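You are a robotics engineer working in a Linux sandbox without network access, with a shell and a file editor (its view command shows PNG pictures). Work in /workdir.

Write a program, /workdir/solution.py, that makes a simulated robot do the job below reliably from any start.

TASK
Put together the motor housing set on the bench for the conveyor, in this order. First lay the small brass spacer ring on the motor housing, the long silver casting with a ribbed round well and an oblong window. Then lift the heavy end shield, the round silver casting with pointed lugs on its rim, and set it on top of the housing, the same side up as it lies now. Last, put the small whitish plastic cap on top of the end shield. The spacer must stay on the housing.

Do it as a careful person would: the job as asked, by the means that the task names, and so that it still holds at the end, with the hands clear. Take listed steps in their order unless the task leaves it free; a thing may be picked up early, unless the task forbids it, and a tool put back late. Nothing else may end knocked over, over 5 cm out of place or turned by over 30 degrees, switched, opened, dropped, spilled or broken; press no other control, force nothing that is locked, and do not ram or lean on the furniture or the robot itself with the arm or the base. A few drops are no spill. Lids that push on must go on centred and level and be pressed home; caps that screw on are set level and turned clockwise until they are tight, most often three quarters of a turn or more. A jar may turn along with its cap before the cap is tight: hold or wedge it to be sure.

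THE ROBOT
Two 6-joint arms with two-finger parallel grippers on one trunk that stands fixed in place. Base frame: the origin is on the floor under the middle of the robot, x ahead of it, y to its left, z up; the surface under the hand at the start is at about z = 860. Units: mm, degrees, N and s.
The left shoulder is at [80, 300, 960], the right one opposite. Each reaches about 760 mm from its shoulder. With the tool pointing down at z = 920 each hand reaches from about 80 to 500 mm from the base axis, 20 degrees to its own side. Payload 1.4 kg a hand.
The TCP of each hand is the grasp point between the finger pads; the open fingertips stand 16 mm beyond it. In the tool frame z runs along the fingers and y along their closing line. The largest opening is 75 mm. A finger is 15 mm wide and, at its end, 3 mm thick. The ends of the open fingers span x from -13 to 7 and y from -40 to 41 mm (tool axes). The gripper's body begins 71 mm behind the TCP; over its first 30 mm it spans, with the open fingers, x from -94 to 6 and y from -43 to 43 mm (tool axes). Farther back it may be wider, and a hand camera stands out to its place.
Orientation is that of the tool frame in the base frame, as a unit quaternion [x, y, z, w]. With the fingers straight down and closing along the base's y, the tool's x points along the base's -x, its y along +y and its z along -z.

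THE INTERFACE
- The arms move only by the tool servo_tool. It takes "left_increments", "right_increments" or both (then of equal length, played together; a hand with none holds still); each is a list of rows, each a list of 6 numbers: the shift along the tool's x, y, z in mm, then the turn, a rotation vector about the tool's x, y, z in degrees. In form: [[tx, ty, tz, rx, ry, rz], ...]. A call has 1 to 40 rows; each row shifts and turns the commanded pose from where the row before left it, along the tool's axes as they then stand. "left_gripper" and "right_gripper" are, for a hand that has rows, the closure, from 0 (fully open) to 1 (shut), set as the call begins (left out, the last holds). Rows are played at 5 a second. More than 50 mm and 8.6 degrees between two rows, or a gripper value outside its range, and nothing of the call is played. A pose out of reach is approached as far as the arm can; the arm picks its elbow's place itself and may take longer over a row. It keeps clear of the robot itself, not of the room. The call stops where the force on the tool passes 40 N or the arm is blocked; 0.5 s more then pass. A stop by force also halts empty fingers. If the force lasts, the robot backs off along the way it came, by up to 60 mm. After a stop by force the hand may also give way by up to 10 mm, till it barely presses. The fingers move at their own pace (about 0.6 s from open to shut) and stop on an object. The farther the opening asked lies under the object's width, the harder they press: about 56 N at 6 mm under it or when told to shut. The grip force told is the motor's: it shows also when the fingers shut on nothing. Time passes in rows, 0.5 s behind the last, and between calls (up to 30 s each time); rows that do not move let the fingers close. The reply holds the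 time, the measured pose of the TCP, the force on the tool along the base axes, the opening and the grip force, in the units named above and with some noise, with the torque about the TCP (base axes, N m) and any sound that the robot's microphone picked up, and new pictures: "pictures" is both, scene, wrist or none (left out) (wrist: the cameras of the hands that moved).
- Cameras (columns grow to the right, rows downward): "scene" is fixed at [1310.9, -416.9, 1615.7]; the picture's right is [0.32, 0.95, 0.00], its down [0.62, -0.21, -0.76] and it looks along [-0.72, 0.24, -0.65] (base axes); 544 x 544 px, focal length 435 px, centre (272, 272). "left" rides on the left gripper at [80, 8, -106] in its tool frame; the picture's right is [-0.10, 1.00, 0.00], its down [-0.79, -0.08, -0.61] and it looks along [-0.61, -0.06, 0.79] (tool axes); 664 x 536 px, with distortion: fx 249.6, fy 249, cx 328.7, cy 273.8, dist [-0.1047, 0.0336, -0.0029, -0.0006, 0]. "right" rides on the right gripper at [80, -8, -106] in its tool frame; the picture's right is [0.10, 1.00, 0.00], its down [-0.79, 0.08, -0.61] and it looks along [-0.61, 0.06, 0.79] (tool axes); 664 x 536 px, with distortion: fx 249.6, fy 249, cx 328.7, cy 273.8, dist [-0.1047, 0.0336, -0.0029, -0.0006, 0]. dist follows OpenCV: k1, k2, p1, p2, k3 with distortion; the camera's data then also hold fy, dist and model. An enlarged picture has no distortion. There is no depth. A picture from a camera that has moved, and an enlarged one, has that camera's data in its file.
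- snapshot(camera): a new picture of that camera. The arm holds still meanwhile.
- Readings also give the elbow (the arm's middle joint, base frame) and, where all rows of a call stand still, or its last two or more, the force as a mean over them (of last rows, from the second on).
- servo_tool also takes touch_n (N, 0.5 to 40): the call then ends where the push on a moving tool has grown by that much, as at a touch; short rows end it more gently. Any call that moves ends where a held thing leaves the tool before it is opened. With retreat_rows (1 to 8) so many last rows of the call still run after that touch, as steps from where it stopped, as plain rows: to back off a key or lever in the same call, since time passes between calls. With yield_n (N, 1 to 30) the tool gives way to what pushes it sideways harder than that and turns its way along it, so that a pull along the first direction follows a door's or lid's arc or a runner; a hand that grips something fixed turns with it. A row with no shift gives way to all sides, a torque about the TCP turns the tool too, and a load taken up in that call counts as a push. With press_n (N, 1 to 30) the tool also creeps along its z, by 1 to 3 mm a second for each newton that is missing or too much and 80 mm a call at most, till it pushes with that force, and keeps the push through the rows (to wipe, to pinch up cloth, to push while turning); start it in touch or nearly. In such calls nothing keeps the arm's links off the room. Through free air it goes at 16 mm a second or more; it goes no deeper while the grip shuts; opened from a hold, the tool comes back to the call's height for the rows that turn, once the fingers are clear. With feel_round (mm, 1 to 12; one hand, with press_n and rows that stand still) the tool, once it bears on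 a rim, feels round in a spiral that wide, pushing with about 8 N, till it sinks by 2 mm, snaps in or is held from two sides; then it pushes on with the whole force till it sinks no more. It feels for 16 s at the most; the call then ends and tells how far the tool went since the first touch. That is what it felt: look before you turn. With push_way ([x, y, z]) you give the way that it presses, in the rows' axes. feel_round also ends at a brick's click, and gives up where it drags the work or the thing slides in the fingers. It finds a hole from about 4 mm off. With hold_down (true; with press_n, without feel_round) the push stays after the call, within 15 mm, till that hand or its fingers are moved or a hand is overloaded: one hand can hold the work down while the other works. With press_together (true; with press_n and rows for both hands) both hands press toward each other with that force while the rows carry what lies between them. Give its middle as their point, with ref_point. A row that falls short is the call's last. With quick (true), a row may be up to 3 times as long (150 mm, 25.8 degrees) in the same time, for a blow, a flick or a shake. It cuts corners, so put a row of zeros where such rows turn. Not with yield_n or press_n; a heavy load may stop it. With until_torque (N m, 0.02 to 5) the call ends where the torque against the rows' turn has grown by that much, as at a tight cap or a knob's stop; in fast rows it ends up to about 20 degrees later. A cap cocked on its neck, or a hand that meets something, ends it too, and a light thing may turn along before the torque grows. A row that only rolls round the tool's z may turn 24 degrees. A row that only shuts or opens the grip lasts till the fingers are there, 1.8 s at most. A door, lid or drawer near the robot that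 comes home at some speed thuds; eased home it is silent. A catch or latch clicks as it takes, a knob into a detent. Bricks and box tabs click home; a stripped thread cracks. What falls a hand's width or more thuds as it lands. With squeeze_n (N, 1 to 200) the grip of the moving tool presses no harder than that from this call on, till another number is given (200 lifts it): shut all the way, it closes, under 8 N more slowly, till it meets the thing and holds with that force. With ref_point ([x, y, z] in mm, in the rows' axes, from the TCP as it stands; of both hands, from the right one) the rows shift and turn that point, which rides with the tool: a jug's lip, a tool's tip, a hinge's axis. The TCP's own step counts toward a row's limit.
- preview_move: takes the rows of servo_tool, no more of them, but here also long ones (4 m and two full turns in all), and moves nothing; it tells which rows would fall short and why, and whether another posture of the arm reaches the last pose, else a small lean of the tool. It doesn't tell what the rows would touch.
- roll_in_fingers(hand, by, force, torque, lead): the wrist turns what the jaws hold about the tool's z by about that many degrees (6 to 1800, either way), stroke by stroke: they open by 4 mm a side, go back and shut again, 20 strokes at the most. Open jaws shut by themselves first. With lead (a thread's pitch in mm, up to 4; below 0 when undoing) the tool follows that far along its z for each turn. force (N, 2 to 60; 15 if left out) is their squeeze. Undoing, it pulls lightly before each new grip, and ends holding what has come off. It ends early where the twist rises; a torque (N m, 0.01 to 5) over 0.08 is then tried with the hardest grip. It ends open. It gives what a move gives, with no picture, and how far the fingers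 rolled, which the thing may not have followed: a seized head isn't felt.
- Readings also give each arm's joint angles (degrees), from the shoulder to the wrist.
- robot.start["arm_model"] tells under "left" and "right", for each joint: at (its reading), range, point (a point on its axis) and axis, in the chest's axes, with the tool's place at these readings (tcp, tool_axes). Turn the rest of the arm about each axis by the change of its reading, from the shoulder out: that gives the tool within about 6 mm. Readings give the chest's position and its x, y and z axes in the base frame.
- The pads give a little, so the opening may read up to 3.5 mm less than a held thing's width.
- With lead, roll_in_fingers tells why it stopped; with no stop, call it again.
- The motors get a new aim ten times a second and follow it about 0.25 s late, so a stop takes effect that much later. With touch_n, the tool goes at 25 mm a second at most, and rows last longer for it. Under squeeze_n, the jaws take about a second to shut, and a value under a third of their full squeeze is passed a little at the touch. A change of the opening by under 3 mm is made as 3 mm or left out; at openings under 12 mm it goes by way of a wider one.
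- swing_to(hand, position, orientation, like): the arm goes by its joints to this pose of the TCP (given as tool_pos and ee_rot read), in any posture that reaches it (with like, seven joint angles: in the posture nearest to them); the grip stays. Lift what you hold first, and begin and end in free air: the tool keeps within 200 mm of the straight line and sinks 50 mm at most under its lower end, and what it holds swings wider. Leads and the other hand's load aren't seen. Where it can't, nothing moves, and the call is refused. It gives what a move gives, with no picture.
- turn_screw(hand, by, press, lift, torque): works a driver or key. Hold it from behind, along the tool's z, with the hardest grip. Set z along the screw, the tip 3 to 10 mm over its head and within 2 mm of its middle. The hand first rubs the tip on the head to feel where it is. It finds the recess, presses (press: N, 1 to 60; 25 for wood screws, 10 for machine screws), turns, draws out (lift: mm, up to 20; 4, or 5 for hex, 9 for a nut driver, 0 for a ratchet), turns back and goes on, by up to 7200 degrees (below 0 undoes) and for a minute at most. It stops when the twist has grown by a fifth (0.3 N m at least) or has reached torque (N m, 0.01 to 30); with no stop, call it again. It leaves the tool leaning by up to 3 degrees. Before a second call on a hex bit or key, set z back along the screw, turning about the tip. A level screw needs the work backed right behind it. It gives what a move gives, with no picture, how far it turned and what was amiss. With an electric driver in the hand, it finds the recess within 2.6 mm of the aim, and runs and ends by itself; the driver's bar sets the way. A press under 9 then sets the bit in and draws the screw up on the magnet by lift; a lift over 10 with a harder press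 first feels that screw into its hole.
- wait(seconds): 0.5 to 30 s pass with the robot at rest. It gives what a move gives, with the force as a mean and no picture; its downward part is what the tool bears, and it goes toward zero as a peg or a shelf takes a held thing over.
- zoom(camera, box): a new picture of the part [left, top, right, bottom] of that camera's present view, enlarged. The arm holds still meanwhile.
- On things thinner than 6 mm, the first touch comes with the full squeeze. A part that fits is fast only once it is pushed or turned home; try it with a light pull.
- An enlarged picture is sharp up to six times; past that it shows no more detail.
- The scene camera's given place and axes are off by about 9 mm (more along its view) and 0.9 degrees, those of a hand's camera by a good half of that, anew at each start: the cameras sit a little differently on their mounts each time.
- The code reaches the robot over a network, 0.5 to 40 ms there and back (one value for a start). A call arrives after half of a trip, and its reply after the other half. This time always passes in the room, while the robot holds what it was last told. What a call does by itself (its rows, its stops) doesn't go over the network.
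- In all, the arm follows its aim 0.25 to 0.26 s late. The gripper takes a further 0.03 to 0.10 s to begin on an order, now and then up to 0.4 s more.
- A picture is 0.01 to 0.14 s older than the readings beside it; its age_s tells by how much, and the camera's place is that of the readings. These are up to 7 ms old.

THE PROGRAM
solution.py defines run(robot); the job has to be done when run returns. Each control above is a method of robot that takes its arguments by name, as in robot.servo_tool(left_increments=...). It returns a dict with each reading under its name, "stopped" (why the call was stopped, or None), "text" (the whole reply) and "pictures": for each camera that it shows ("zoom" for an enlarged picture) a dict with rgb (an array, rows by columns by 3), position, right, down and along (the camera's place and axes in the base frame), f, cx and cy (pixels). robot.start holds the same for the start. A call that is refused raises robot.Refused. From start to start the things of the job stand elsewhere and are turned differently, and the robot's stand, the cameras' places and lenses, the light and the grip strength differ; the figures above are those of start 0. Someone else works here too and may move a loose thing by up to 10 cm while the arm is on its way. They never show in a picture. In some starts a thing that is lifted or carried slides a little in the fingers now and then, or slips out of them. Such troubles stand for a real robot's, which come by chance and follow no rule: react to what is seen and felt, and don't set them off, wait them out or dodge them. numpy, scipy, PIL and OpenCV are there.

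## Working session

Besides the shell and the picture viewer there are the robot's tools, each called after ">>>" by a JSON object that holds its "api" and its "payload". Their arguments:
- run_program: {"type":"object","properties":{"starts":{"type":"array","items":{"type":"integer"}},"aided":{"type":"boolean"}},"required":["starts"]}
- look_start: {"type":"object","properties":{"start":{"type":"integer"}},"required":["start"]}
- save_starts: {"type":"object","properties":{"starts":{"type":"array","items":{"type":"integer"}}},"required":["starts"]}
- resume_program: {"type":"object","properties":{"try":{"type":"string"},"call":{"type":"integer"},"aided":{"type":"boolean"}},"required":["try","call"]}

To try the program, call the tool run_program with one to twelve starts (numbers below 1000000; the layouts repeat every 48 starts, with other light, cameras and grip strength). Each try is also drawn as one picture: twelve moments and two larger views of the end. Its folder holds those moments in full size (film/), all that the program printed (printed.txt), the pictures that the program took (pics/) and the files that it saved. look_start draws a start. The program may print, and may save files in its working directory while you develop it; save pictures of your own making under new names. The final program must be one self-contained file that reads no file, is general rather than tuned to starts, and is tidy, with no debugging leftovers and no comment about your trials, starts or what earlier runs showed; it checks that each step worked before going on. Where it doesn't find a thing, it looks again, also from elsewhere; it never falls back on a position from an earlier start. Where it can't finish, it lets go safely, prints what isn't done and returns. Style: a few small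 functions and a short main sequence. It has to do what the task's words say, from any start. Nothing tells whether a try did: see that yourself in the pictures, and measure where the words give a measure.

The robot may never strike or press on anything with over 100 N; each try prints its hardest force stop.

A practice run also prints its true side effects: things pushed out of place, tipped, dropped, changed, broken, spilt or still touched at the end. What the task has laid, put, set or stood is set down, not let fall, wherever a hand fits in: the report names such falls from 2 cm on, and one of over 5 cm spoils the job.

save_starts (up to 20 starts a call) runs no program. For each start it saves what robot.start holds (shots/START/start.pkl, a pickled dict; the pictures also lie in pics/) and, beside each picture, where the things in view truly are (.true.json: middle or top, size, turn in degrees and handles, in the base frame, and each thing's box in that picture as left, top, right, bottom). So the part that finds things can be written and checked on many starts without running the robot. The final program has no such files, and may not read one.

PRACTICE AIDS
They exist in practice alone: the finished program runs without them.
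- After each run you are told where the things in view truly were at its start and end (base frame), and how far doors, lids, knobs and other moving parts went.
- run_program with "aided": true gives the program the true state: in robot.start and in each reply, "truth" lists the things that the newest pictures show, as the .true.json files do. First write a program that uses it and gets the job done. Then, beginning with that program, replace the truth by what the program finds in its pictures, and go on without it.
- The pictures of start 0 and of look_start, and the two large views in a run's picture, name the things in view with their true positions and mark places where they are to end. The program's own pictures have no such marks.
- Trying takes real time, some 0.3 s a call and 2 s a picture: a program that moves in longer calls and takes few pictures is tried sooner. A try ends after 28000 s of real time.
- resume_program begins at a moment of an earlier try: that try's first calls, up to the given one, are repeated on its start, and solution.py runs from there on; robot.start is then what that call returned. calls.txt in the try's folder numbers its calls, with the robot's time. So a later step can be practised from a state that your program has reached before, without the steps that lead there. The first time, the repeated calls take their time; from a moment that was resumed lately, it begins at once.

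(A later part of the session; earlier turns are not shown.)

```bash
cd /workdir; cut -c1-230 runs/025_start13/log.txt | head -150
```

```text
  t=2.2 l  goal [ 248.1  530.2 1007.1] err [-1.  -0.2 -0.5] rot [-0.3  0.3  0.2] ff [0. 0. 0.] lag 5 F [2.8, 2.3, -0.6] w 75.1 g 0.1 
  t=7.9 l  goal [ 295.1  300.  1216.8] err [ 19.   -1.6 -13.5] rot [-0.5  0.5 -0. ] ff [0. 0. 0.] lag 0 F [0.4, 0.4, -3.1] w 75.1 g 0.1  ODD left hand out of reach, approached as far as the arm can: row 26 (row 26: joint 4 at its 
  t=10.0 r  goal [ 215.9 -245.2 1004.4] err [-0.9 -0.   0.6] rot [0.1 0.2 0. ] ff [0. 0. 0.] lag 3 F [-0.7, -0.1, -1.5] w 75.1 g 0.1 
  t=11.9 r  goal [ 295.1 -300.  1216.8] err [ -10.9   32.5 -101.7] rot [ 2.5 18.9  0.5] ff [0. 0. 0.] lag 0 F [-1.7, -0.4, -3.6] w 75.1 g 0.1  ODD right hand out of reach, approached as far as the arm can: row 7 (row 7: joint 4 at
 LOC housing from [1372. -532. 2005.] at [555.7  84.9 942.8] d [85.7 84.9 23.8] lean 1.27 yaw 0.22 score 0.79 hub 0.93 [0.9, 0.22, 0.21, 0.23, 0.27, 0.9, 0.19]
  t=14.7 l  goal [ 370.3  169.1 1107.4] err [-1.6  0.1  0.9] rot [ 0.1 -0.3  0.3] ff [0. 0. 0.] lag 7 F [4.5, -0.9, 5.2] w 75.1 g 0.0 
mount left [ 7.5 -4.  -6. ] 0.93
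 LOC housing from [ 250.  223. 1165.] at [556.1  62.6 930.3] d [ 18.7 -36.1  11.3] lean 2.94 yaw -2.22 score 0.72 hub 0.85 [0.87, 0.87, 0.2, 0.24, 0.22, 0.87, 0.87]
  t=19.4 l  goal [ 295.1  300.  1216.8] err [ 23.2 -26.3 -18.9] rot [ 0.2  1.5 -6. ] ff [0. 0. 0.] lag 0 F [2.4, -2.1, 4.9] w 75.1 g 0.0  ODD left hand out of reach, approached as far as the arm can: row 5 (row 5: joint 4 at its e
  t=20.2 r  goal [ 295.1 -300.  1216.8] err [ -7.4  29.3 -93.9] rot [ 2.3 17.2  1. ] ff [0. 0. 0.] lag 0 F [-0.4, -1.3, -2.6] w 75.1 g 0.0  ODD right hand out of reach, approached as far as the arm can: row 1 (row 1: joint 4 at it
 LOC housing from [1372. -532. 2005.] at [555.6  84.8 943.1] d [ 18.2 -13.9  24.1] lean 1.32 yaw 0.19 score 0.77 hub 0.93 [0.91, 0.19, 0.12, 0.21, 0.11, 0.91, 0.19]
correction [  0.5 -22.2 -24.1]
  t=22.0 l  goal [ 295.1  300.  1216.8] err [ 17.  -18.6 -13.8] rot [-0.2  0.4 -4.5] ff [0. 0. 0.] lag 0 F [2.2, -1.2, 4.5] w 75.1 g 0.1  ODD left hand out of reach, approached as far as the arm can: row 1 (row 1: joint 4 at its e
  t=22.7 r  goal [ 295.1 -300.  1216.8] err [ -4.5  26.4 -87. ] rot [ 2.3 15.6  1. ] ff [0. 0. 0.] lag 0 F [-0.5, 1.1, -2.9] w 75.1 g 0.0  ODD right hand out of reach, approached as far as the arm can: row 1 (row 1: joint 4 at its
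 LOC end shield from [1373. -554. 1981.] at [ 500.9 -357.7  892.7] d [ 30.9  42.3 -15.3] lean 0.47 yaw -143.07 score 0.73 hub 0.76 [0.78, 0.18, 0.16, 0.14, 0.2, 0.78, 0.16]
  t=24.3 l  goal [ 295.1  300.  1216.8] err [ 12.9 -15.1 -12.5] rot [-0.2 -0.  -3.8] ff [0. 0. 0.] lag 0 F [0.6, -0.3, 4.1] w 75.1 g 0.1  ODD left hand out of reach, approached as far as the arm can: row 1 (row 1: joint 4 at its e
  t=25.0 r  goal [ 295.1 -300.  1216.8] err [ -1.9  23.3 -79.8] rot [ 2.3 14.1  0.7] ff [0. 0. 0.] lag 0 F [1.4, 0.8, 0.9] w 75.1 g 0.0  ODD right hand out of reach, approached as far as the arm can: row 1 (row 1: joint 4 at its e
 LOC housing from [1373. -554. 1981.] at [556.6  62.1 919.6] d [ 0.4 -0.5  0.6] lean 1.06 yaw 0.4 score 0.76 hub 0.94 [0.92, 0.09, 0.13, 0.15, 0.1, 0.92, 0.19]
  t=26.7 r  goal [ 295.1 -300.  1216.8] err [  0.3  21.6 -71.9] rot [ 2.  12.5  0.9] ff [0. 0. 0.] lag 0 F [-0.7, 0.3, -2.7] w 75.1 g 0.0  ODD right hand out of reach, approached as far as the arm can: row 1 (row 1: joint 4 at its
 LOC spacer from [1373. -554. 1981.] at [514.  292.8 852.9] d [114.   22.8 -19.1] lean 0.9 yaw 0.0 score 0.67 hub 0.67 [0.67, 0.37]
OFF spacer [-27.5 216.  -47. ]
   TRUTH [('spacer', [538.0, 296.0, 866.0], 79.0, 0), ('cap', [616.0, 294.0, 870.0], -120.0, 0), ('shield', [513.0, -350.0, 884.0], -144.0, 0), ('housing', [519.0, 80.0, 899.0], 0.0, 0)]
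PLAN spacer 14.4 left 36 0.0 0.0 [528.6 278.4 860. ] [556.1  62.4 919. ]
  t=29.5 l  goal [ 417.   283.6 1028.1] err [ 0.1  0.8 -1.1] rot [ 0.   0.5 -0. ] ff [0. 0. 0.] lag 5 F [0.5, -0.4, 2.6] w 75.1 g 0.0 
  t=30.8 l  goal [462.4 281.5 963.1] err [-1.   0.  -0.6] rot [ 0.1  0.4 -0.1] ff [0. 0. 0.] lag 5 F [-0.7, 0.2, 1.5] w 75.1 g 0.0 
 LOC spacer from [ 325.  292. 1003.] at [544.8 289.9 874.9] d [16.3 11.5  2.9] lean 2.38 yaw 0.02 score 0.9 hub 0.9 [0.9, 0.28, 0.23, 0.21]
  t=34.4 l  goal [510.1 291.5 921. ] err [-1.4 -0.3 -1.6] rot [-0.1  0.1 -0.3] ff [0. 0. 0.] lag 6 F [-5.6, -0.1, -1.2] w 75.1 g 0.1 
  t=35.1 l  goal [510.1 291.5 921. ] err [-1.  -0.2 -0.8] rot [-0.1  0.   0.1] ff [0. 0. 0.] lag 5 F [-3.5, 0.1, 0.4] w 75.1 g 0.0 
 LOC spacer from [373. 302. 960.] at [543.2 295.3 875.1] d [-1.6  5.4  0.2] lean 2.59 yaw 0.02 score 0.96 hub 0.96 [0.96, 0.09, 0.23, 0.21]
  t=38.0 l  goal [516.9 296.5 909.1] err [-0.2 -0.1 -0.2] rot [-0.  -0.1  0.1] ff [0. 0. 0.] lag 6 F [-5.8, -1.1, -0.6] w 75.1 g 0.0 
  t=40.3 l grip goal [517.1 296.5 909.2] err [0. 0. 0.] rot [0. 0. 0.] ff [0. 0. 0.] lag 6 F [-3.4, -1.3, -0.6] w 62.1 g 0.0 
  t=42.1 l  goal [536.5 295.6 881.1] err [-0.3  0.2  1.1] rot [-0.   0.1 -0.3] ff [0. 0. 0.] lag 6 F [-4.9, -0.3, -1.2] w 62.1 g 0.1 
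  t=45.2 l grip goal [537.8 295.4 882.4] err [0. 0. 0.] rot [0. 0. 0.] ff [0. 0. 0.] lag 5 F [-3.5, 0.3, 0.4] w 36.7 g 26.1 
  t=46.7 l  goal [515.5 296.6 911.1] err [-2.5 -0.1 -4.3] rot [ 0.1  0.7 -0.1] ff [0. 0. 0.] lag 8 F [2.4, -0.1, -2.1] w 36.7 g 25.8 
  t=48.2 l  goal [513.  296.5 988. ] err [-3.4  0.  -4. ] rot [-0.2  0.7 -0.1] ff [0. 0. 0.] lag 14 F [-1.2, -0.2, -4.4] w 36.5 g 31.5 
  t=51.0 l  goal [ 496.3   91.1 1022.1] err [-1.6  1.  -2.4] rot [0.3 0.4 0.2] ff [0. 0. 0.] lag 6 F [-5.4, 2.7, -2.9] w 36.5 g 31.6 
  t=51.7 l  goal [ 496.3   91.1 1022.1] err [-0.1 -0.9 -0.7] rot [ 0.1  0.3 -0. ] ff [0. 0. 0.] lag 5 F [0.0, 0.6, -0.3] w 36.5 g 31.5 
 LOC housing from [ 375.  153. 1062.] at [560.1  71.8 926.7] d [4.  9.3 7.7] lean 3.31 yaw -2.92 score 0.59 hub 0.89 [0.85, 0.85, 0.22, 0.2, 0.18, 0.85, 0.85]
  t=55.0 l  goal [528.7  86.8 984.7] err [ 0.7 -0.3  1. ] rot [0.  0.1 0.1] ff [0. 0. 0.] lag 7 F [-1.6, -0.1, -1.3] w 36.5 g 31.6 
 LOC housing from [ 408.  149. 1025.] at [560.8  77.6 926.8] d [0.7 5.9 0.1] lean 2.56 yaw -1.98 score 0.52 hub 0.78 [0.84, 0.21, 0.84, 0.15, 0.84, 0.84, 0.21]
  t=57.9 l  goal [537.   89.  972.9] err [-0.1  0.5 -0.6] rot [-0.  -0.1 -0.2] ff [0. 0. 0.] lag 5 F [-3.1, 0.7, 0.8] w 36.5 g 31.5 
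  t=59.4 l  goal [550.9  82.4 950.9] err [-0.5  0.4 -0.7] rot [ 0.1  0.3 -0. ] ff [0. 0. 0.] lag 8 F [-6.4, 4.0, -2.1] w 36.5 g 31.5 
  t=60.7 l  goal [554.7  80.5 939.9] err [-0.7 -0.3  4.4] rot [-0.3 -0.3  0. ] ff [0. 0. 0.] lag 9 F [-1.3, 0.4, 2.7] w 36.5 g 31.7 
  t=62.9 l  goal [554.   80.2 944.3] err [-0.1 -0.1  0.1] rot [0. 0. 0.] ff [0. 0. 0.] lag 5 F [-6.0, 3.0, -1.9] w 36.5 g 31.5 
  t=65.2 l grip goal [554.1  80.  944.5] err [0. 0. 0.] rot [0. 0. 0.] ff [0. 0. 0.] lag 5 F [-3.0, 2.0, -0.8] w 62.4 g 0.0 
  t=67.1 l  goal [525.7  93.6 989.5] err [1.7 0.3 2.8] rot [-0.3 -0.6  0.1] ff [0. 0. 0.] lag 4 F [1.3, -1.0, 0.3] w 62.4 g 0.1 
  t=69.4 l grip goal [526.5  93.9 992. ] err [0. 0. 0.] rot [0. 0. 0.] ff [0. 0. 0.] lag 4 F [3.5, -1.5, -0.1] w 75.1 g 0.1 
  t=71.0 l  goal [ 483.5  114.4 1060. ] err [ 1.4 -0.3  5.1] rot [-0.4 -0.4 -0.2] ff [0. 0. 0.] lag 6 F [7.7, -4.5, 3.2] w 75.1 g 0.1 
  t=73.2 l  goal [ 295.1  300.  1216.8] err [ 30.5 -12.2  -4.3] rot [ 0.1 -1.4 -3. ] ff [0. 0. 0.] lag 0 F [0.4, -1.0, -2.2] w 75.1 g 0.0  ODD left hand out of reach, approached as far as the arm can: row 8 (row 8: joint 4 at its 
  t=73.9 r  goal [ 295.1 -300.  1216.8] err [  2.2  16.6 -65.2] rot [ 1.7 10.9  0.6] ff [0. 0. 0.] lag 0 F [0.0, -0.4, 0.1] w 75.1 g 0.0  ODD right hand out of reach, approached as far as the arm can: row 1 (row 1: joint 4 at its 
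 LOC housing from [1373. -554. 1981.] at [555.6  62.9 918.5] d [-0.4  0.5 -0.5] lean 1.35 yaw 0.24 score 0.69 hub 0.89 [0.77, 0.25, 0.11, 0.17, 0.08, 0.77, 0.15]
  t=75.5 l  goal [ 295.1  300.  1216.8] err [22.6 -8.5 -0.9] rot [ 0.1 -2.2 -2. ] ff [0. 0. 0.] lag 0 F [1.8, 0.6, 3.2] w 75.1 g 0.0  ODD left hand out of reach, approached as far as the arm can: row 1 (row 1: joint 4 at its end (
  t=76.2 r  goal [ 295.1 -300.  1216.8] err [  3.6  14.4 -59.6] rot [1.5 9.6 0.7] ff [0. 0. 0.] lag 0 F [-0.4, 1.3, -2.8] w 75.1 g 0.1  ODD right hand out of reach, approached as far as the arm can: row 1 (row 1: joint 4 at its en
 LOC spacer from [1373. -554. 1981.] at [533.   74.9 907.7] d [-23.   12.5 -23.3] lean 1.14 yaw 0.0 score 0.67 hub 0.67 [0.67, 0.31, 0.36]
OFF spacer [-4.8 -1.3 12. ]
   TRUTH [('spacer', [554.0, 81.0, 923.0], 55.0, 0), ('cap', [616.0, 294.0, 870.0], -120.0, 0), ('shield', [513.0, -350.0, 884.0], -144.0, 0), ('housing', [519.0, 80.0, 899.0], 0.0, 0)]
  t=77.2 r  goal [ 295.1 -300.  1216.8] err [  5.2  11.3 -52.4] rot [1.2 8.1 0.4] ff [0. 0. 0.] lag 0 F [-2.0, 0.3, -4.9] w 75.1 g 0.1  ODD right hand out of reach, approached as far as the arm can: row 1 (row 1: joint 4 at its en
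 LOC end shield from [1373. -554. 1981.] at [ 498.2 -357.1  889.2] d [-15.    3.4 -18.8] lean 0.79 yaw -143.24 score 0.72 hub 0.78 [0.77, 0.16, 0.14, 0.13, 0.11, 0.77, 0.16]
  t=78.6 r  goal [ 295.1 -300.  1216.8] err [  5.6   8.7 -44.9] rot [0.7 6.6 0.4] ff [0. 0. 0.] lag 0 F [2.7, 0.6, 4.8] w 75.1 g 0.0  ODD right hand out of reach, approached as far as the arm can: row 1 (row 1: joint 4 at its end 
 LOC housing from [1373. -554. 1981.] at [556.8  61.8 920.1] d [ 0.8 -0.8  1.1] lean 1.02 yaw 0.44 score 0.69 hub 0.88 [0.79, 0.24, 0.13, 0.16, 0.15, 0.79, 0.17]
OFF shield [ -42.8 -423.   -11. ] 0.79
   TRUTH [('spacer', [554.0, 81.0, 923.0], 55.0, 0), ('cap', [616.0, 294.0, 870.0], -120.0, 0), ('shield', [513.0, -350.0, 884.0], -144.0, 0), ('housing', [519.0, 80.0, 899.0], 0.0, 0)]
PLAN shield [(20, 'right', (238, -90, 32, 20, 20)), (22, 'right', (238, -90, 36, 20, 20)), (22, 'right', (238, -90, 28, 20, 20))]
  t=81.3 r  goal [ 396.  -247.9 1061.9] err [ 0.8 -1.3  0.2] rot [-0.1 -0.3 -0.3] ff [0. 0. 0.] lag 6 F [-0.2, -0.9, 3.4] w 75.1 g 0.0 
  t=82.6 r  goal [ 441.3 -244.1  996.9] err [ 0.8 -0.3  0.1] rot [-0.3 -0.   0. ] ff [0. 0. 0.] lag 6 F [-2.0, 0.0, 0.9] w 75.1 g 0.1 
mount right [-9.2  4.6  3.8] 0.95
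 LOC end shield from [ 330. -258. 1047.] at [ 517.5 -343.2  912.1] d [ 4.2 17.3  4.1] lean 1.69 yaw -142.08 score 0.55 hub 0.83 [0.71, 0.27, 0.2, 0.13, 0.08, 0.71, 0.27]
  t=86.6 r  goal [ 474.5 -225.   954.5] err [-0.1 -1.   0.6] rot [ 0.2  0.1 -0.1] ff [0. 0. 0.] lag 8 F [-0.9, 0.0, 1.6] w 75.1 g 0.1 
 LOC end shield from [ 361. -241. 1001.] at [ 516.3 -342.5  911.8] d [-1.2  0.6 -0.4] lean 1.63 yaw -142.28 score 0.45 hub 0.8 [0.6, 0.6, 0.6, 0.15, 0.6, 0.6, 0.6]
  t=89.0 r  goal [ 482.1 -223.4  942. ] err [ 0.   0.1 -0.7] rot [0.3 0.  0.1] ff [0. 0. 0.] lag 7 F [-2.8, -1.4, 1.2] w 75.1 g 0.1 
  t=90.9 r  goal [ 501.6 -221.4  914. ] err [2.1 0.6 1.6] rot [-0.1 -0.4  0. ] ff [0. 0. 0.] lag 4 F [-7.5, -1.5, -0.9] w 75.1 g 0.1 
  t=93.2 r grip goal [ 503.2 -217.6  915. ] err [0. 0. 0.] rot [0. 0. 0.] ff [0. 0. 0.] lag 4 F [-0.5, -0.9, 1.1] w 46.2 g 53.7 
  t=95.4 r  goal [ 503.2 -217.6  915. ] err [1.1 1.  2.3] rot [ 0.  -0.4 -0. ] ff [ 0.   0.  10.7] lag 59 F [-8.8, -1.6, -11.5] w 46.2 g 53.2 
  t=96.5 r  goal [ 503.7 -223.2  932.1] err [0.7 1.7 1.5] rot [ 0.2 -0.2  0.9] ff [ 0.   0.  10.7] lag 69 F [2.0, 1.2, -12.5] w 45.9 g 52.9 
  t=97.6 r  goal [ 504.2 -229.3  949.2] err [0.3 2.5 3.1] rot [ 0.1 -0.5  0.9] ff [-0.1 -0.2 10.6] lag 66 F [2.0, 1.1, -12.6] w 45.9 g 52.9 
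  t=98.7 r  goal [ 504.7 -236.   966.2] err [-0.1  2.1  4.9] rot [ 0.1 -0.7  1. ] ff [-0.1 -0.4 10.4] lag 61 F [-0.7, 1.8, -11.8] w 45.9 g 52.7 
  t=99.8 r  goal [ 505.3 -243.2  983.1] err [0.8 1.1 4.9] rot [ 0.  -0.8  0.6] ff [-0.1 -0.6 10. ] lag 46 F [-4.8, 2.1, -8.8] w 45.9 g 52.6 
  t=101.0 r  goal [ 506.  -251.   999.8] err [0.9 0.9 3.2] rot [-0.4 -0.7  0.7] ff [-0.2 -0.7  9.6] lag 43 F [-4.0, 2.9, -10.4] w 45.9 g 52.8 
  t=102.1 r  goal [ 506.7 -259.2 1016.4] err [ 1.5 -0.3  2.2] rot [-0.9 -0.6  0.4] ff [-0.3 -0.8  9.4] lag 41 F [-8.3, 3.6, -12.7] w 45.9 g 52.6 
  t=103.2 r  goal [ 522.2 -258.5 1016.4] err [ 0.8 -1.7  0.1] rot [-1.3 -0.7  0.8] ff [-0.4 -0.8  9.2] lag 47 F [-3.0, 0.2, -9.3] w 45.9 g 52.8 
  t=104.3 r  goal [ 537.8 -258.4 1016.4] err [ 0.9 -3.  -2.3] rot [-1.7 -0.4  1.2] ff [-0.5 -0.6  9.2] lag 52 F [-1.8, -0.5, -9.7] w 45.9 g 52.8 
  t=105.4 r  goal [ 538.7 -241.4 1016.4] err [ 0.6 -9.8 -4.5] rot [-2.6  0.1  0.1] ff [-0.6 -0.3  9.3] lag 64 F [5.1, -2.2, -10.5] w 45.9 g 52.6 
  t=106.5 r  goal [ 539.6 -224.4 1016.4] err [-1.4 -8.2 -6.5] rot [-2.6  0.5  0.2] ff [-0.7  0.7  9.7] lag 73 F [7.1, -3.5, -7.9] w 45.9 g 51.9 
  t=107.7 r  goal [ 540.5 -207.4 1016.4] err [-3.6 -2.5 -3.6] rot [-1.9  0.5  0.4] ff [-0.5  1.5 10.2] lag 83 F [1.1, -1.7, -11.6] w 45.6 g 51.6 
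  t=108.8 r  goal [ 541.4 -190.4 1016.4] err [-2.7 -0.6 -2.2] rot [-1.   0.8  0.3] ff [-0.2  1.7 10.5] lag 74 F [-8.1, -2.8, -12.2] w 45.6 g 52.2 
  t=109.9 r  goal [ 542.3 -173.4 1016.4] err [-2.2 -2.7 -4.2] rot [-1.6  0.8  0.1] ff [ 0.1  1.8 10.7] lag 80 F [-8.3, -4.3, -13.6] w 45.6 g 51.3 
  t=111.1 r  goal [ 543.2 -156.4 1016.4] err [-1.8  0.3 -1.7] rot [-1.1  0.4  0.1] ff [ 0.3  2.1 11. ] lag 82 F [2.3, -1.8, -8.9] w 45.6 g 52.0 
  t=112.2 r  goal [ 544.1 -139.4 1016.4] err [-0.4 -1.9 -1.6] rot [-1.   0.  -0.2] ff [ 0.5  2.  11.1] lag 86 F [-8.8, -3.7, -13.7] w 45.6 g 51.5 
  t=113.3 r  goal [ 545.  -122.3 1016.4] err [ 1.  -0.7 -0.2] rot [-0.6 -0.  -0.3] ff [ 0.6  2.2 11.3] lag 87 F [-8.6, -4.6, -14.3] w 45.6 g 52.0 
  t=114.4 r  goal [ 545.9 -105.3 1016.4] err [-1.   2.4  0.1] rot [-0.6 -0.   0.3] ff [ 0.5  2.3 11.3] lag 88 F [-7.0, -4.6, -13.7] w 45.6 g 51.4 
  t=115.6 r  goal [ 546.8  -88.3 1016.4] err [ 0.4 -1.5 -1. ] rot [-0.8 -0.  -0.1] ff [ 0.6  2.1 11.3] lag 90 F [-8.7, -5.5, -14.7] w 45.6 g 51.3 
  t=116.7 r  goal [ 547.8  -71.3 1016.4] err [-1.7 -0.2 -1.3] rot [-1.  -0.2  0.1] ff [ 0.5  2.2 11.3] lag 91 F [-7.4, -4.7, -15.0] w 45.6 g 50.9 
  t=118.3 r  goal [ 548.7  -54.3 1016.4] err [ -8.9  -4.9 -14.3] rot [-3.3  2.4  1.1] ff [0. 0. 0.] lag 0 F [1.2, 0.9, 0.5] w 45.6 g 51.7 STOP stopped in row 3 (right hand): the arm was blocked; the commanded pose is now the measu
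PRINT Trying again: the end shield did not follow the hand.
  t=120.4 r  goal [ 539.8  -59.2 1002.1] err [-0.7  1.7 -0.2] rot [-0.  -0.   0.1] ff [0. 0. 0.] lag 4 F [-3.5, -2.6, -2.6] w 45.6 g 50.7 
  t=122.7 r grip goal [ 544.1  -53.3 1005.8] err [0. 0. 0.] rot [0. 0. 0.] ff [0. 0. 0.] lag 10 F [-0.1, -1.0, -1.5] w 74.5 g 0.1 
  t=124.6 r  goal [ 514.9  -52.3 1050.8] err [ 4.4  6.2 10.8] rot [ 2.8 -2.  -0.6] ff [0. 0. 0.] lag 10 F [1.3, -0.2, -1.6] w 74.5 g 0.0 
  t=129.6 r  goal [ 295.1 -300.  1216.8] err [-7.8  0.1 -8.2] rot [ 2.6 -3.1 -1. ] ff [0. 0. 0.] lag 12 F [0.1, -0.3, -0.9] w 74.5 g 0.1 
 LOC end shield from [1373. -554. 1981.] at [ 492.8 -321.5  832.2] d [-20.4  39.  -75.8] lean 35.52 yaw -7.5 score 0.1 hub 0.16 [0.11, 0.09, 0.12, 0.1, 0.08, 0.09, 0.11]
 LOC end shield from [1373. -554. 1981.] at [ 334.3 -164.5  691.1] d [-135.7  235.5 -216.9] lean 20.94 yaw 99.33 score 0.19 hub 0.23 [0.23, 0.2, 0.17, 0.18, 0.19, 0.18, 0.17]
 LOC end shield from [1373. -554. 1981.] at [ 515.7 -192.2  936.4] d [  45.7 -182.2   28.4] lean 17.79 yaw -153.87 score 0.75 hub 0.72 [0.38, 0.75, 0.28, 0.3, 0.25, 0.39, 0.22]
OFF shield [ -28.3 -259.7   31.9] 17.79
   TRUTH [('spacer', [554.0, 81.0, 923.0], 55.0, 0), ('cap', [616.0, 294.0, 870.0], -120.0, 0), ('shield', [532.0, -178.0, 929.0], -154.0, 17), ('housing', [519.0, 80.0, 899.0], 0.0, 0)]
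PLAN shield [(20, 'right', (56, 90, 40, 20, 20)), (22, 'right', (56, 90, 44, 20, 20)), (24, 'right', (56, 90, 48, 20, 20))]
  t=134.3 r  goal [ 410.6 -301.8 1065.4] err [ 4.6 10.2 -8.6] rot [ 1.9  0.4 -0.1] ff [0. 0. 0.] lag 7 F [2.1, -0.6, 3.4] w 74.5 g 0.1 
  t=135.6 r  goal [ 453.7 -306.5 1000.4] err [ 7.3  5.6 -8. ] rot [ 0.5  0.1 -0.3] ff [0. 0. 0.] lag 11 F [-1.2, -0.1, 1.4] w 74.5 g 0.1 
  t=136.3 r  goal [ 453.7 -306.5 1000.4] err [6.1 1.6 0.9] rot [ 0.2 -1.4 -0. ] ff [0. 0. 0.] lag 11 F [1.3, 0.0, -1.4] w 74.5 g 0.1 
  t=137.1 r  goal [ 453.7 -306.5 1000.4] err [6.2 0.1 0.8] rot [ 0.1 -1.4 -0.2] ff [0. 0. 0.] lag 12 F [2.3, 0.2, -0.5] w 74.5 g 0.0 
  t=137.8 r  goal [ 453.7 -306.5 1000.4] err [ 6.  -0.1  2.5] rot [-0.  -1.6 -0.2] ff [0. 0. 0.] lag 12 F [1.7, -0.1, -0.4] w 74.5 g 0.0 
 LOC end shield from [ 338. -305. 1027.] at [ 528.2 -180.8  958.4] d [ 0.6 16.4  7.4] lean 17.27 yaw -152.05 score 0.55 hub 0.82 [0.66, 0.23, 0.2, 0.24, 0.28, 0.66, 0.66]
  t=140.6 r  goal [ 488.2 -295.6  964.8] err [9.1 1.5 0.3] rot [-0.4 -1.2 -0. ] ff [0. 0. 0.] lag 12 F [-3.2, -0.5, 0.9] w 74.5 g 0.1 
  t=141.3 r  goal [ 488.2 -295.6  964.8] err [5.6 0.6 2.6] rot [-0.  -1.5 -0. ] ff [0. 0. 0.] lag 13 F [7.5, 0.0, 0.1] w 74.5 g 0.1 
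  t=142.1 r  goal [ 488.2 -295.6  964.8] err [4.2 0.2 1.6] rot [-0.  -1.3 -0. ] ff [0. 0. 0.] lag 13 F [0.4, 0.9, -1.6] w 74.5 g 0.0 
  t=142.8 r  goal [ 488.2 -295.6  964.8] err [ 5.2 -1.3  3.6] rot [ 0.2 -1.6 -0.2] ff [0. 0. 0.] lag 13 F [-0.1, 0.4, -2.6] w 74.5 g 0.1 
 LOC end shield from [ 371. -298.  987.] at [ 527.2 -181.8  957.9] d [-1.1 -0.9 -0.5] lean 17.16 yaw -152.2 score 0.5 hub 0.79 [0.61, 0.61, 0.61, 0.61, 0.15, 0.61, 0.61]
  t=145.2 r  goal [ 494.8 -297.   952.5] err [ 9.6 -1.5  7.7] rot [-0.5 -2.6 -0.4] ff [0. 0. 0.] lag 14 F [0.1, -0.2, 3.9] w 74.5 g 0.1 
  t=146.0 r  goal [ 494.8 -297.   952.5] err [7.5 0.4 3.9] rot [ 0. -2.  0.] ff [0. 0. 0.] lag 14 F [-1.4, 0.8, 1.5] w 74.5 g 0.1 
  t=146.7 r  goal [ 494.8 -297.   952.5] err [ 6.3 -0.7  4.1] rot [ 0.  -1.9 -0.2] ff [0. 0. 0.] lag 13 F [1.9, -0.2, -1.1] w 74.5 g 0.1 
  t=147.4 r  goal [ 494.8 -297.   952.5] err [ 6.4 -0.8  5.5] rot [ 0.1 -1.9 -0.3] ff [0. 0. 0.] lag 12 F [6.2, -0.4, 0.7] w 74.5 g 0.1 
  t=149.1 r  goal [ 513.5 -298.4  924.5] err [10.9 -0.2 12.3] rot [ 0.  -3.  -0.4] ff [0. 0. 0.] lag 13 F [-7.6, 0.8, 2.4] w 74.5 g 0.1 
  t=151.6 r grip goal [ 527.1 -299.2  936.8] err [0. 0. 0.] rot [0. 0. 0.] ff [0. 0. 0.] lag 14 F [-3.6, 0.7, 1.3] w 0.0 g 39.6 
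PRINT Trying again: the fingers missed the end shield's rim.
  t=153.8 r  goal [ 527.1 -299.2  936.8] err [ 9.3 -0.7  7.7] rot [-0.1 -2.2 -0.3] ff [0. 0. 0.] lag 10 F [-4.1, 0.9, 0.1] w 0.0 g 39.9 
  t=155.9 r  goal [ 536.4 -299.9  944.5] err [ 9.2 -1.1  7.3] rot [-0.3 -2.3 -0.3] ff [0. 0. 0.] lag 10 F [-3.4, -0.5, 0.2] w 0.0 g 39.1 
  t=158.0 r  goal [ 545.6 -301.   951.8] err [ 8.2 -1.6  7.1] rot [-0.4 -1.8 -0.4] ff [0. 0. 0.] lag 9 F [-3.4, -0.1, -0.8] w 0.0 g 39.4 
  t=160.1 r  goal [ 553.8 -302.6  958.9] err [ 7.8 -1.7  8. ] rot [-0.4 -2.  -0.3] ff [0. 0. 0.] lag 9 F [-3.9, -0.6, 0.1] w 0.0 g 39.9 
  t=162.3 r  goal [ 561.6 -304.3  966.9] err [ 8.9 -2.5  9.6] rot [-0.3 -2.1 -0.6] ff [0. 0. 0.] lag 10 F [-2.2, -0.7, -0.2] w 0.0 g 39.5 
  t=164.8 r grip goal [ 570.6 -307.1  976.4] err [0. 0. 0.] rot [0. 0. 0.] ff [0. 0. 0.] lag 9 F [-3.0, -0.3, -0.5] w 74.2 g 0.1 
  t=166.7 r  goal [ 540.2 -305.7 1021.4] err [ 4.4 -5.3  9.6] rot [-0.2 -2.2 -0.9] ff [0. 0. 0.] lag 7 F [1.4, 0.1, -1.4] w 74.2 g 0.1 
  t=167.6 r  goal [ 525. -310. 1060.] err [ 0.7 -6.1  7. ] rot [-0.2 -1.9 -0.9] ff [0. 0. 0.] lag 8 F [2.1, 0.7, -1.6] w 74.2 g 0.1 
  t=171.6 r  goal [ 295.1 -300.  1216.8] err [-12.6  -7.3  -5.2] rot [ 0.3 -3.  -0. ] ff [0. 0. 0.] lag 0 F [0.5, -0.1, -2.0] w 74.2 g 0.0  ODD right hand out of reach, approached as far as the arm can: row 17 (row 17: joint 4 at 
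 LOC end shield from [1373. -554. 1981.] at [ 515.4 -192.2  935.9] d [-12.3   5.  -15.1] lean 17.91 yaw -153.86 score 0.73 hub 0.72 [0.73, 0.17, 0.07, 0.14, 0.12, 0.73, 0.17]
OFF shield [ -28.  -260.    32.2] 17.91
   TRUTH [('spacer', [554.0, 81.0, 923.0], 55.0, 0), ('cap', [616.0, 294.0, 870.0], -120.0, 0), ('shield', [533.0, -178.0, 929.0], -154.0, 17), ('housing', [519.0, 80.0, 899.0], 0.0, 0)]
PLAN shield [(20, 'right', (56, 90, 40, 20, 20)), (22, 'right', (56, 90, 44, 20, 20)), (24, 'right', (56, 90, 48, 20, 20))]
  t=174.6 r  goal [ 411.  -302.1 1065.4] err [-4.6 -7.8  7.7] rot [-3.1  0.4  0.9] ff [0. 0. 0.] lag 6 F [0.5, -1.1, 2.8] w 74.2 g 0.0 
  t=176.1 r  goal [ 454.1 -306.8 1000.4] err [-0.7 -2.8  2.7] rot [-1.1  0.2  0.7] ff [0. 0. 0.] lag 6 F [-3.0, 0.0, 1.3] w 74.2 g 0.0 
  t=176.9 r  goal [ 454.1 -306.8 1000.4] err [-0.5 -1.7  1.2] rot [-0.6  0.   0.3] ff [0. 0. 0.] lag 5 F [4.1, -1.2, 3.4] w 74.2 g 0.1 
  t=177.6 r  goal [ 454.1 -306.8 1000.4] err [-0.3 -0.8  0.2] rot [-0.3  0.3  0.1] ff [0. 0. 0.] lag 5 F [-0.3, -1.3, 0.0] w 74.2 g 0.0 
 LOC end shield from [ 333. -307. 1028.] at [ 527.2 -178.6  958.1] d [-0.7 18.9  7. ] lean 17.26 yaw -151.58 score 0.55 hub 0.82 [0.69, 0.23, 0.2, 0.26, 0.18, 0.69, 0.69]
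  t=180.5 r  goal [ 488.1 -293.7  964.5] err [-0.7 -0.8  0. ] rot [-0.1  0.1 -0.4] ff [0. 0. 0.] lag 7 F [-2.2, 0.9, 1.3] w 74.2 g 0.0 
 LOC end shield from [ 366. -296.  987.] at [ 526.7 -179.1  957.3] d [-0.5 -0.5 -0.8] lean 17.16 yaw -151.7 score 0.46 hub 0.79 [0.6, 0.6, 0.6, 0.6, 0.59, 0.6, 0.6]
  t=183.0 r  goal [ 495.3 -294.7  951.9] err [-0.5 -0.1 -0.5] rot [-0.2  0.1  0.1] ff [0. 0. 0.] lag 6 F [-0.2, -1.5, 2.3] w 74.2 g 0.2 
  t=184.7 r  goal [ 514.  -295.9  923.9] err [ 2.8 -1.  11.9] rot [-0.4 -1.7  0. ] ff [0. 0. 0.] lag 14 F [-5.0, -0.5, 3.3] w 74.2 g 0.1 
  t=187.4 r grip goal [ 520.2 -297.1  936.5] err [0. 0. 0.] rot [0. 0. 0.] ff [0. 0. 0.] lag 14 F [-5.2, -0.8, 2.9] w 0.0 g 41.4 
PRINT Trying again: the fingers missed the end shield's rim.
  t=189.6 r  goal [ 520.2 -297.1  936.5] err [0.8 0.  1.2] rot [-0.2 -0.4  0. ] ff [0. 0. 0.] lag 5 F [-0.8, 0.2, 0.3] w 0.0 g 41.5 
  t=192.1 r grip goal [ 521.1 -297.3  937.6] err [0. 0. 0.] rot [0. 0. 0.] ff [0. 0. 0.] lag 5 F [-2.3, 0.7, -0.7] w 74.8 g 0.0 
  t=194.0 r  goal [ 490.9 -295.6  982.6] err [-0.  -0.6  1.5] rot [ 0.  -0.2 -0.1] ff [0. 0. 0.] lag 6 F [1.5, 0.5, -1.9] w 74.8 g 0.1 
  t=195.5 r  goal [ 440.  -293.2 1060. ] err [-1.1 -0.1  2.1] rot [-0.  -0.6  0.2] ff [0. 0. 0.] lag 5 F [0.3, 0.7, -3.2] w 74.8 g 0.1 
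```

View /workdir/runs/025_start13/film.png

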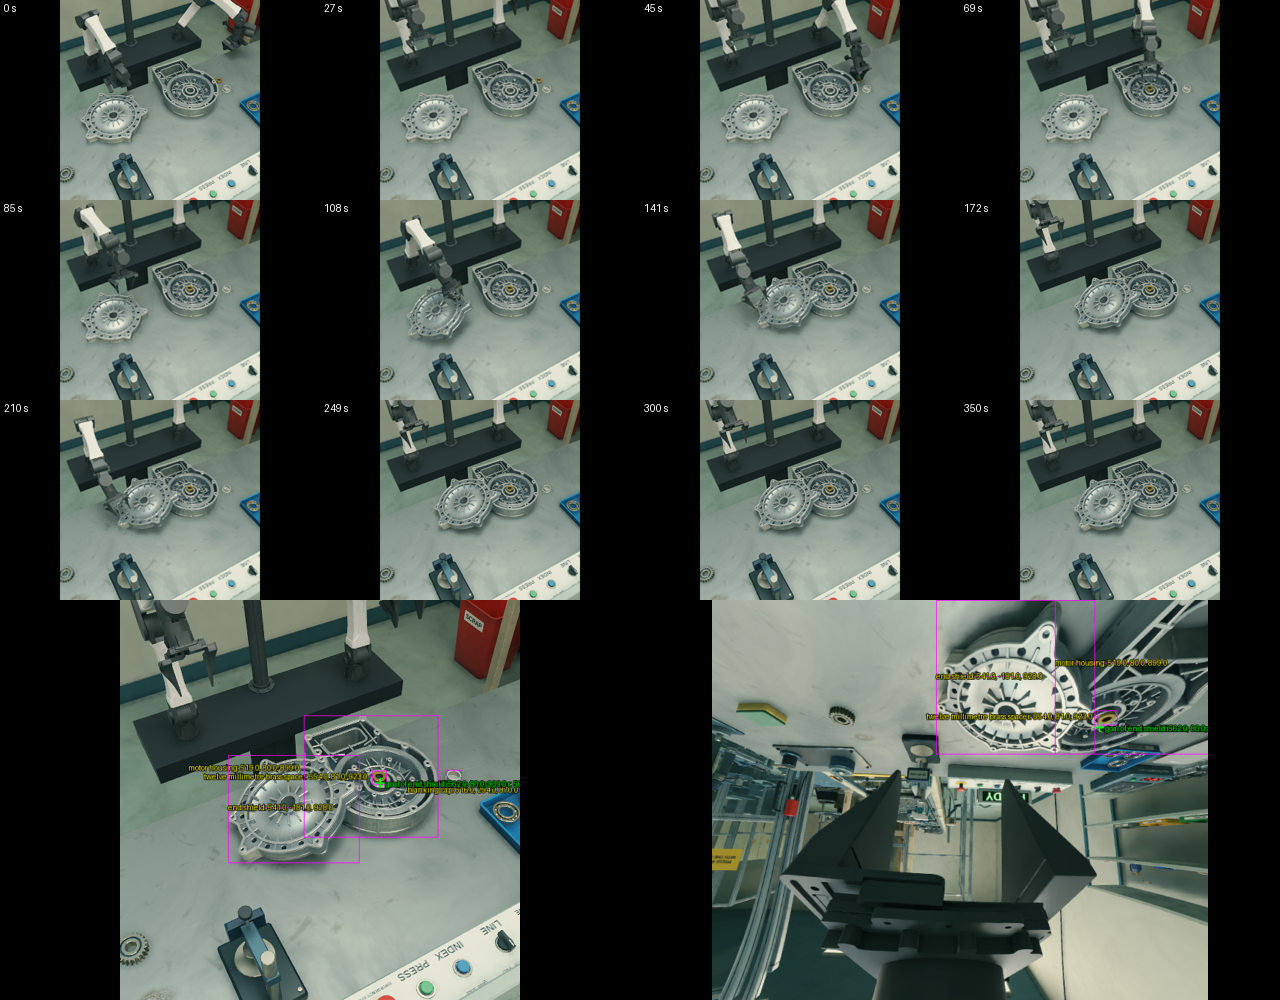

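```bash
cd /workdir; ls runs/025_start13/pics | grep png | tr '\n' ' '; echo; grep -n "PLAN shield" -A32 runs/025_start21/log.txt | cut -c1-230 | head -60
```

```text
000_left.png 000_right.png 000_scene.png 006_zoom.png 010_zoom.png 012_left.png 016_zoom.png 019_zoom.png 022_zoom.png 025_zoom.png 026_scene.png 030_left.png 033_zoom.png 037_left.png 039_zoom.png 052_left.png 056_left.png 069_zoom.png 073_zoom.png 074_scene.png 076_zoom.png 078_zoom.png 079_scene.png 083_zoom.png 086_right.png 089_right.png 094_zoom.png 126_zoom.png 127_zoom.png 128_zoom.png 129_scene.png 136_right.png 143_right.png 151_zoom.png 163_zoom.png 164_scene.png 170_right.png 174_right.png 178_zoom.png 185_zoom.png 186_scene.png 190_right.png 193_right.png 198_zoom.png 205_zoom.png 206_scene.png 210_right.png 213_right.png 218_zoom.png 224_zoom.png 225_scene.png 229_right.png 232_right.png 237_zoom.png 243_zoom.png 244_scene.png 248_right.png 251_right.png 255_zoom.png 262_zoom.png 263_scene.png 267_right.png 270_right.png 274_zoom.png 281_zoom.png 282_scene.png 286_right.png 289_right.png 293_zoom.png 
67:PLAN shield [(40, 'right', (0, -90, 44, 22, 22)), (40, 'right', (0, -90, 48, 22, 22)), (42, 'right', (0, -90, 52, 22, 22))]
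68-  t=84.0 r  goal [ 566.  -279.9 1057.4] err [ 1.9 -1.4 -3. ] rot [-0.1  1.1 -0.1] ff [0. 0. 0.] lag 4 F [-9.1, -2.4, -4.5] w 74.9 g 0.2 
69-  t=85.3 r  goal [ 609.3 -293.8  992.4] err [ 2.3 -1.4  5.3] rot [-0.  -0.4  0. ] ff [0. 0. 0.] lag 11 F [0.3, -0.1, 1.3] w 74.9 g 0.0 
70-  t=86.0 r  goal [ 609.3 -293.8  992.4] err [ 0.9 -0.2  0.2] rot [ 0.  -0.1  0. ] ff [0. 0. 0.] lag 4 F [5.7, 0.2, 1.2] w 74.9 g 0.0 
71- LOC end shield from [ 487. -260. 1010.] at [ 631.2 -437.1  917.7] d [-3.2 -7.   9.7] lean 2.17 yaw 71.76 score 0.47 hub 0.78 [0.64, 0.31, 0.22, 0.26, 0.19, 0.65, 0.31]
72-  t=88.9 r  goal [ 637.  -310.5  960. ] err [-1.5 -0.3  1.1] rot [ 0.1  0.  -0. ] ff [0. 0. 0.] lag 5 F [-11.2, 0.3, -2.5] w 74.9 g 0.0 
73- LOC end shield from [ 512. -276.  977.] at [ 629.5 -439.3  916.9] d [-1.7 -2.3 -0.8] lean 2.17 yaw 71.64 score 0.43 hub 0.75 [0.56, 0.56, 0.56, 0.56, 0.56, 0.56, 0.56]
74-  t=91.3 r  goal [ 643.5 -315.4  946.9] err [-0.   0.9  0.8] rot [ 0.1 -0.4 -0. ] ff [0. 0. 0.] lag 6 F [-5.4, 1.0, -0.4] w 74.9 g 0.1 
75-  t=93.0 r  goal [ 662.1 -321.6  918.9] err [1.1 0.2 2.3] rot [ 0.1 -0.6 -0.1] ff [0. 0. 0.] lag 7 F [-2.8, 1.0, 0.6] w 74.9 g 0.0 
76-  t=95.4 r grip goal [ 663.2 -319.9  919.9] err [0. 0. 0.] rot [0. 0. 0.] ff [0. 0. 0.] lag 6 F [-7.6, -0.1, -0.3] w 33.8 g 50.6 
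77-  t=97.5 r  goal [ 663.2 -319.9  919.9] err [ 0.8 -0.3  4.8] rot [ 0.1 -0.3 -0.1] ff [ 0.   0.  10.7] lag 88 F [-10.1, 0.3, -9.7] w 33.8 g 49.7 
78-  t=99.2 r  goal [ 661.6 -325.   937.1] err [ -9.5   4.8 -15.8] rot [-0.9  3.8  1.2] ff [0. 0. 0.] lag 0 F [-0.9, 1.7, -0.3] w 33.4 g 50.2 STOP stopped in row 3 (right hand): the arm was blocked; the commanded pose is now the m
79-PRINT Trying again: the end shield did not follow the hand.
80-  t=101.3 r  goal [ 652.1 -320.2  921.3] err [-0.1  0.   0.4] rot [-0.1 -0.1  0.1] ff [0. 0. 0.] lag 3 F [9.0, 1.1, 1.5] w 33.4 g 49.6 
81-  t=103.6 r grip goal [ 658.2 -320.2  927. ] err [0. 0. 0.] rot [0. 0. 0.] ff [0. 0. 0.] lag 10 F [5.6, 0.8, 0.1] w 74.9 g 0.1 
82-  t=105.5 r  goal [ 628.2 -310.9  972. ] err [ 8.7 -2.1  9.8] rot [ 0.3 -3.5 -0.4] ff [0. 0. 0.] lag 15 F [4.2, -0.6, 0.4] w 74.9 g 0.1 
83-  t=107.1 r  goal [ 584.9 -296.6 1060. ] err [ 2.6 -1.4  9.7] rot [ 0.2 -3.6 -0.6] ff [0. 0. 0.] lag 6 F [4.1, -1.0, -0.1] w 74.9 g 0.0 
84-  t=109.8 r  goal [ 295.1 -300.  1216.8] err [-7.9  0.4 -5.4] rot [ 0.5 -5.3 -0.6] ff [0. 0. 0.] lag 9 F [1.9, 0.4, 4.6] w 74.9 g 0.1 
85- LOC end shield from [ 655.  482. 1765.] at [ 628.1 -436.3  904.1] d [-6.3 -6.3 -3.9] lean 1.44 yaw 74.15 score 0.8 hub 0.86 [0.84, 0.27, 0.25, 0.15, 0.15, 0.84, 0.27]
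86- LOC housing from [ 655.  482. 1765.] at [601.1 -19.3 919.2] d [-0.   0.1  0.2] lean 2.22 yaw 1.35 score 0.78 hub 0.9 [0.85, 0.15, 0.17, 0.18, 0.06, 0.85, 0.19]
87-OFF shield [  27.2 -412.8  -11. ] 1.44
88-   TRUTH [('spacer', [596.0, -30.0, 923.0], 9.0, 0), ('cap', [635.0, 257.0, 870.0], -98.0, 0), ('shield', [614.0, -438.0, 884.0], 73.0, 0), ('housing', [557.0, -29.0, 899.0], 0.0, 0)]
89:PLAN shield [(38, 'right', (0, -90, 44, 21, 21)), (39, 'right', (0, -90, 48, 21, 21)), (40, 'right', (0, -90, 40, 21, 21))]
90-  t=113.8 r  goal [ 554.7 -284.5 1057.3] err [ 5.  -1.8 -8.4] rot [-0.3  0.2 -0.4] ff [0. 0. 0.] lag 11 F [1.9, -0.3, 1.0] w 74.9 g 0.0 
91-  t=115.2 r  goal [ 598.4 -296.9  992.3] err [ 5.8 -0.9 -0. ] rot [-0.1 -0.1 -0.2] ff [0. 0. 0.] lag 16 F [-6.9, 0.0, -2.3] w 74.9 g 0.1 
92-  t=115.9 r  goal [ 598.4 -296.9  992.3] err [ 6.1 -0.2  0.5] rot [-0.  -0.9  0.1] ff [0. 0. 0.] lag 11 F [4.6, 0.7, -0.1] w 74.9 g 0.2 
93-  t=116.6 r  goal [ 598.4 -296.9  992.3] err [1.4 0.2 1.1] rot [ 0.2 -0.4  0. ] ff [0. 0. 0.] lag 12 F [6.9, 1.6, 1.8] w 74.9 g 0.0 
94- LOC end shield from [ 475. -267. 1011.] at [ 624.7 -440.   918.6] d [-3.5 -7.8 10.6] lean 2.09 yaw 73.64 score 0.47 hub 0.79 [0.63, 0.23, 0.28, 0.22, 0.18, 0.64, 0.28]
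95-  t=119.6 r  goal [ 626.3 -313.3  960.5] err [3.8 1.2 3.1] rot [ 0.2 -0.7  0. ] ff [0. 0. 0.] lag 16 F [0.0, -0.3, 0.7] w 74.9 g 0.1 
96-  t=120.3 r  goal [ 626.3 -313.3  960.5] err [ 3.3 -0.3  3. ] rot [ 0.1 -0.6 -0. ] ff [0. 0. 0.] lag 16 F [5.8, 0.6, 1.9] w 74.9 g 0.0 
97-  t=121.1 r  goal [ 626.3 -313.3  960.5] err [ 0.8  0.2 -1.8] rot [ 0.1  0.1 -0.1] ff [0. 0. 0.] lag 14 F [6.3, -0.1, 1.2] w 74.9 g 0.0 
98-  t=121.8 r  goal [ 626.3 -313.3  960.5] err [-0.1 -0.1 -2.5] rot [-0.   0.2  0. ] ff [0. 0. 0.] lag 13 F [2.5, 0.2, -1.3] w 74.9 g 0.1 
99- LOC end shield from [ 502. -283.  975.] at [ 623.  -441.   918.5] d [-1.8 -1.  -0.1] lean 2.27 yaw 73.68 score 0.42 hub 0.74 [0.56, 0.56, 0.56, 0.56, 0.56, 0.56, 0.56]
100-  t=124.2 r  goal [ 632.6 -316.7  948.3] err [ 0.4 -0.2  4.6] rot [ 0.1 -0.5 -0.1] ff [0. 0. 0.] lag 24 F [-7.0, 0.1, -0.6] w 74.9 g 0.0 
101-  t=125.0 r  goal [ 632.6 -316.7  948.3] err [ 0.5 -0.3 -1. ] rot [-0.2  0.2  0.1] ff [0. 0. 0.] lag 22 F [-6.5, 0.5, -1.1] w 74.9 g 0.0 
102-  t=126.7 r  goal [ 651.4 -322.2  920.3] err [2.8 0.3 4.2] rot [ 0.  -0.4 -0. ] ff [0. 0. 0.] lag 22 F [-6.6, -0.8, 0.0] w 74.9 g 0.1 
103-  t=129.4 r grip goal [ 654.9 -320.6  926.6] err [0. 0. 0.] rot [0. 0. 0.] ff [0. 0. 0.] lag 24 F [-7.1, 1.2, 0.6] w 31.2 g 50.0 
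104-  t=131.6 r  goal [ 654.9 -320.6  926.6] err [ 2.3 -0.7  5.4] rot [-0.2 -0.6 -0. ] ff [ 0.   0.  10.7] lag 73 F [-9.0, 0.6, -9.7] w 31.2 g 50.3 
105-  t=133.1 r  goal [ 653.4 -325.7  943.8] err [ 26.9  -5.3 115. ] rot [ -0.7 -17.8  -1.1] ff [0. 0. 0.] lag 0 F [-0.8, 0.1, -1.1] w 0.0 g 37.0 STOP stopped in row 3 (right hand): the held thing left the tool; the commanded pose
106-PRINT Trying again: the end shield did not follow the hand.
107-  t=135.3 r  goal [ 680.3 -331.  1058.8] err [-7.   1.1 -8.7] rot [0.  2.7 0.3] ff [0. 0. 0.] lag 2 F [-2.4, -0.8, -1.6] w 0.0 g 37.4 
108-  t=137.4 r  goal [ 673.3 -329.9 1050.1] err [-7.2  0.6 -7.9] rot [-0.1  2.6  0.4] ff [0. 0. 0.] lag 2 F [-0.9, -0.2, -0.4] w 0.0 g 36.7 
109-  t=139.5 r  goal [ 666.1 -329.3 1042.2] err [-6.8  0.6 -7.3] rot [-0.   2.4  0.2] ff [0. 0. 0.] lag 2 F [2.1, 0.4, 0.3] w 0.0 g 37.2 
110-  t=141.6 r  goal [ 659.3 -328.7 1034.9] err [-7.8  0.9 -7.8] rot [0.  2.7 0.2] ff [0. 0. 0.] lag 2 F [-1.3, 0.3, -1.9] w 0.0 g 37.2 
111-  t=143.8 r  goal [ 651.5 -327.8 1027.1] err [-8.6  0.7 -7.5] rot [-0.2  2.6  0.4] ff [0. 0. 0.] lag 2 F [1.6, 0.3, -0.7] w 0.0 g 37.0 
112-  t=146.3 r grip goal [ 642.9 -326.9 1019.6] err [0. 0. 0.] rot [0. 0. 0.] ff [0. 0. 0.] lag 2 F [-1.4, -0.1, -1.0] w 74.9 g 0.0 
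113-  t=148.2 r  goal [ 612.5 -319.  1064.6] err [ -6.7   3.3 -15.3] rot [-0.4  3.7  0.9] ff [0. 0. 0.] lag 10 F [9.8, -0.2, 2.2] w 74.9 g 0.2 
114-  t=150.8 r  goal [ 295.1 -300.  1216.8] err [ 34.7  -0.1 -15.3] rot [-0.2  1.2 -0.4] ff [0. 0. 0.] lag 0 F [0.9, 1.5, 4.7] w 74.9 g 0.0  ODD right hand out of reach, approached as far as the arm can: row 10 (row 10: joint 4 a
115- LOC end shield from [ 655.  482. 1765.] at [ 632.2 -436.4  904.2] d [ 3.9 -4.2 -3.8] lean 1.44 yaw 71.94 score 0.81 hub 0.87 [0.82, 0.25, 0.26, 0.26, 0.23, 0.82, 0.26]
116-  t=152.1 r  goal [ 295.1 -300.  1216.8] err [ 31.1  -0.3 -15.6] rot [-0.2  1.2 -0.4] ff [0. 0. 0.] lag 0 F [1.9, -0.6, 4.1] w 74.9 g 0.0  ODD right hand out of reach, approached as far as the arm can: row 1 (row 1: joint 4 at
117- LOC housing from [ 655.  482. 1765.] at [601.1 -19.2 919.3] d [0.  0.2 0.3] lean 2.19 yaw 1.34 score 0.78 hub 0.9 [0.85, 0.16, 0.24, 0.14, 0.2, 0.85, 0.19]
118-OFF shield [  31.2 -412.9  -11. ] 1.44
119-   TRUTH [('spacer', [596.0, -30.0, 923.0], 9.0, 0), ('cap', [635.0, 257.0, 870.0], -98.0, 0), ('shield', [618.0, -438.0, 884.0], 71.0, 0), ('housing', [557.0, -29.0, 899.0], 0.0, 0)]
120:PLAN shield [(39, 'right', (0, -90, 44, 22, 22)), (40, 'right', (0, -90, 48, 22, 22)), (42, 'right', (0, -90, 52, 22, 22))]
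121-  t=155.3 r  goal [ 564.5 -281.9 1057.4] err [-13.3   3.5 -13.2] rot [-1.   3.8  1.7] ff [0. 0. 0.] lag 7 F [-5.6, -0.7, -2.0] w 74.9 g 0.1 
122-  t=156.6 r  goal [ 607.7 -296.   992.4] err [-5.3  3.8 -4.7] rot [-0.3  1.7  0.5] ff [0. 0. 0.] lag 9 F [-9.5, -1.1, -2.5] w 74.9 g 0.0 
123-  t=157.3 r  goal [ 607.7 -296.   992.4] err [-2.   1.  -2.1] rot [-0.1  0.6  0.2] ff [0. 0. 0.] lag 10 F [-5.5, 0.2, -2.4] w 74.9 g 0.2 
124-  t=158.1 r  goal [ 607.7 -296.   992.4] err [-0.8  0.9 -1.4] rot [0.1 0.4 0.2] ff [0. 0. 0.] lag 12 F [-2.2, 0.2, -1.8] w 74.9 g 0.1 
125- LOC end shield from [ 484. -261. 1010.] at [ 629.2 -441.3  917.4] d [-3.1 -9.   9.4] lean 2.14 yaw 71.33 score 0.46 hub 0.77 [0.64, 0.32, 0.22, 0.25, 0.64, 0.64, 0.32]
126-  t=160.9 r  goal [ 635.9 -314.8  959.6] err [-1.2 -1.6 -1.4] rot [-0.2  0.1  0.1] ff [0. 0. 0.] lag 8 F [-8.5, 0.6, -1.7] w 74.9 g 0.0 
```

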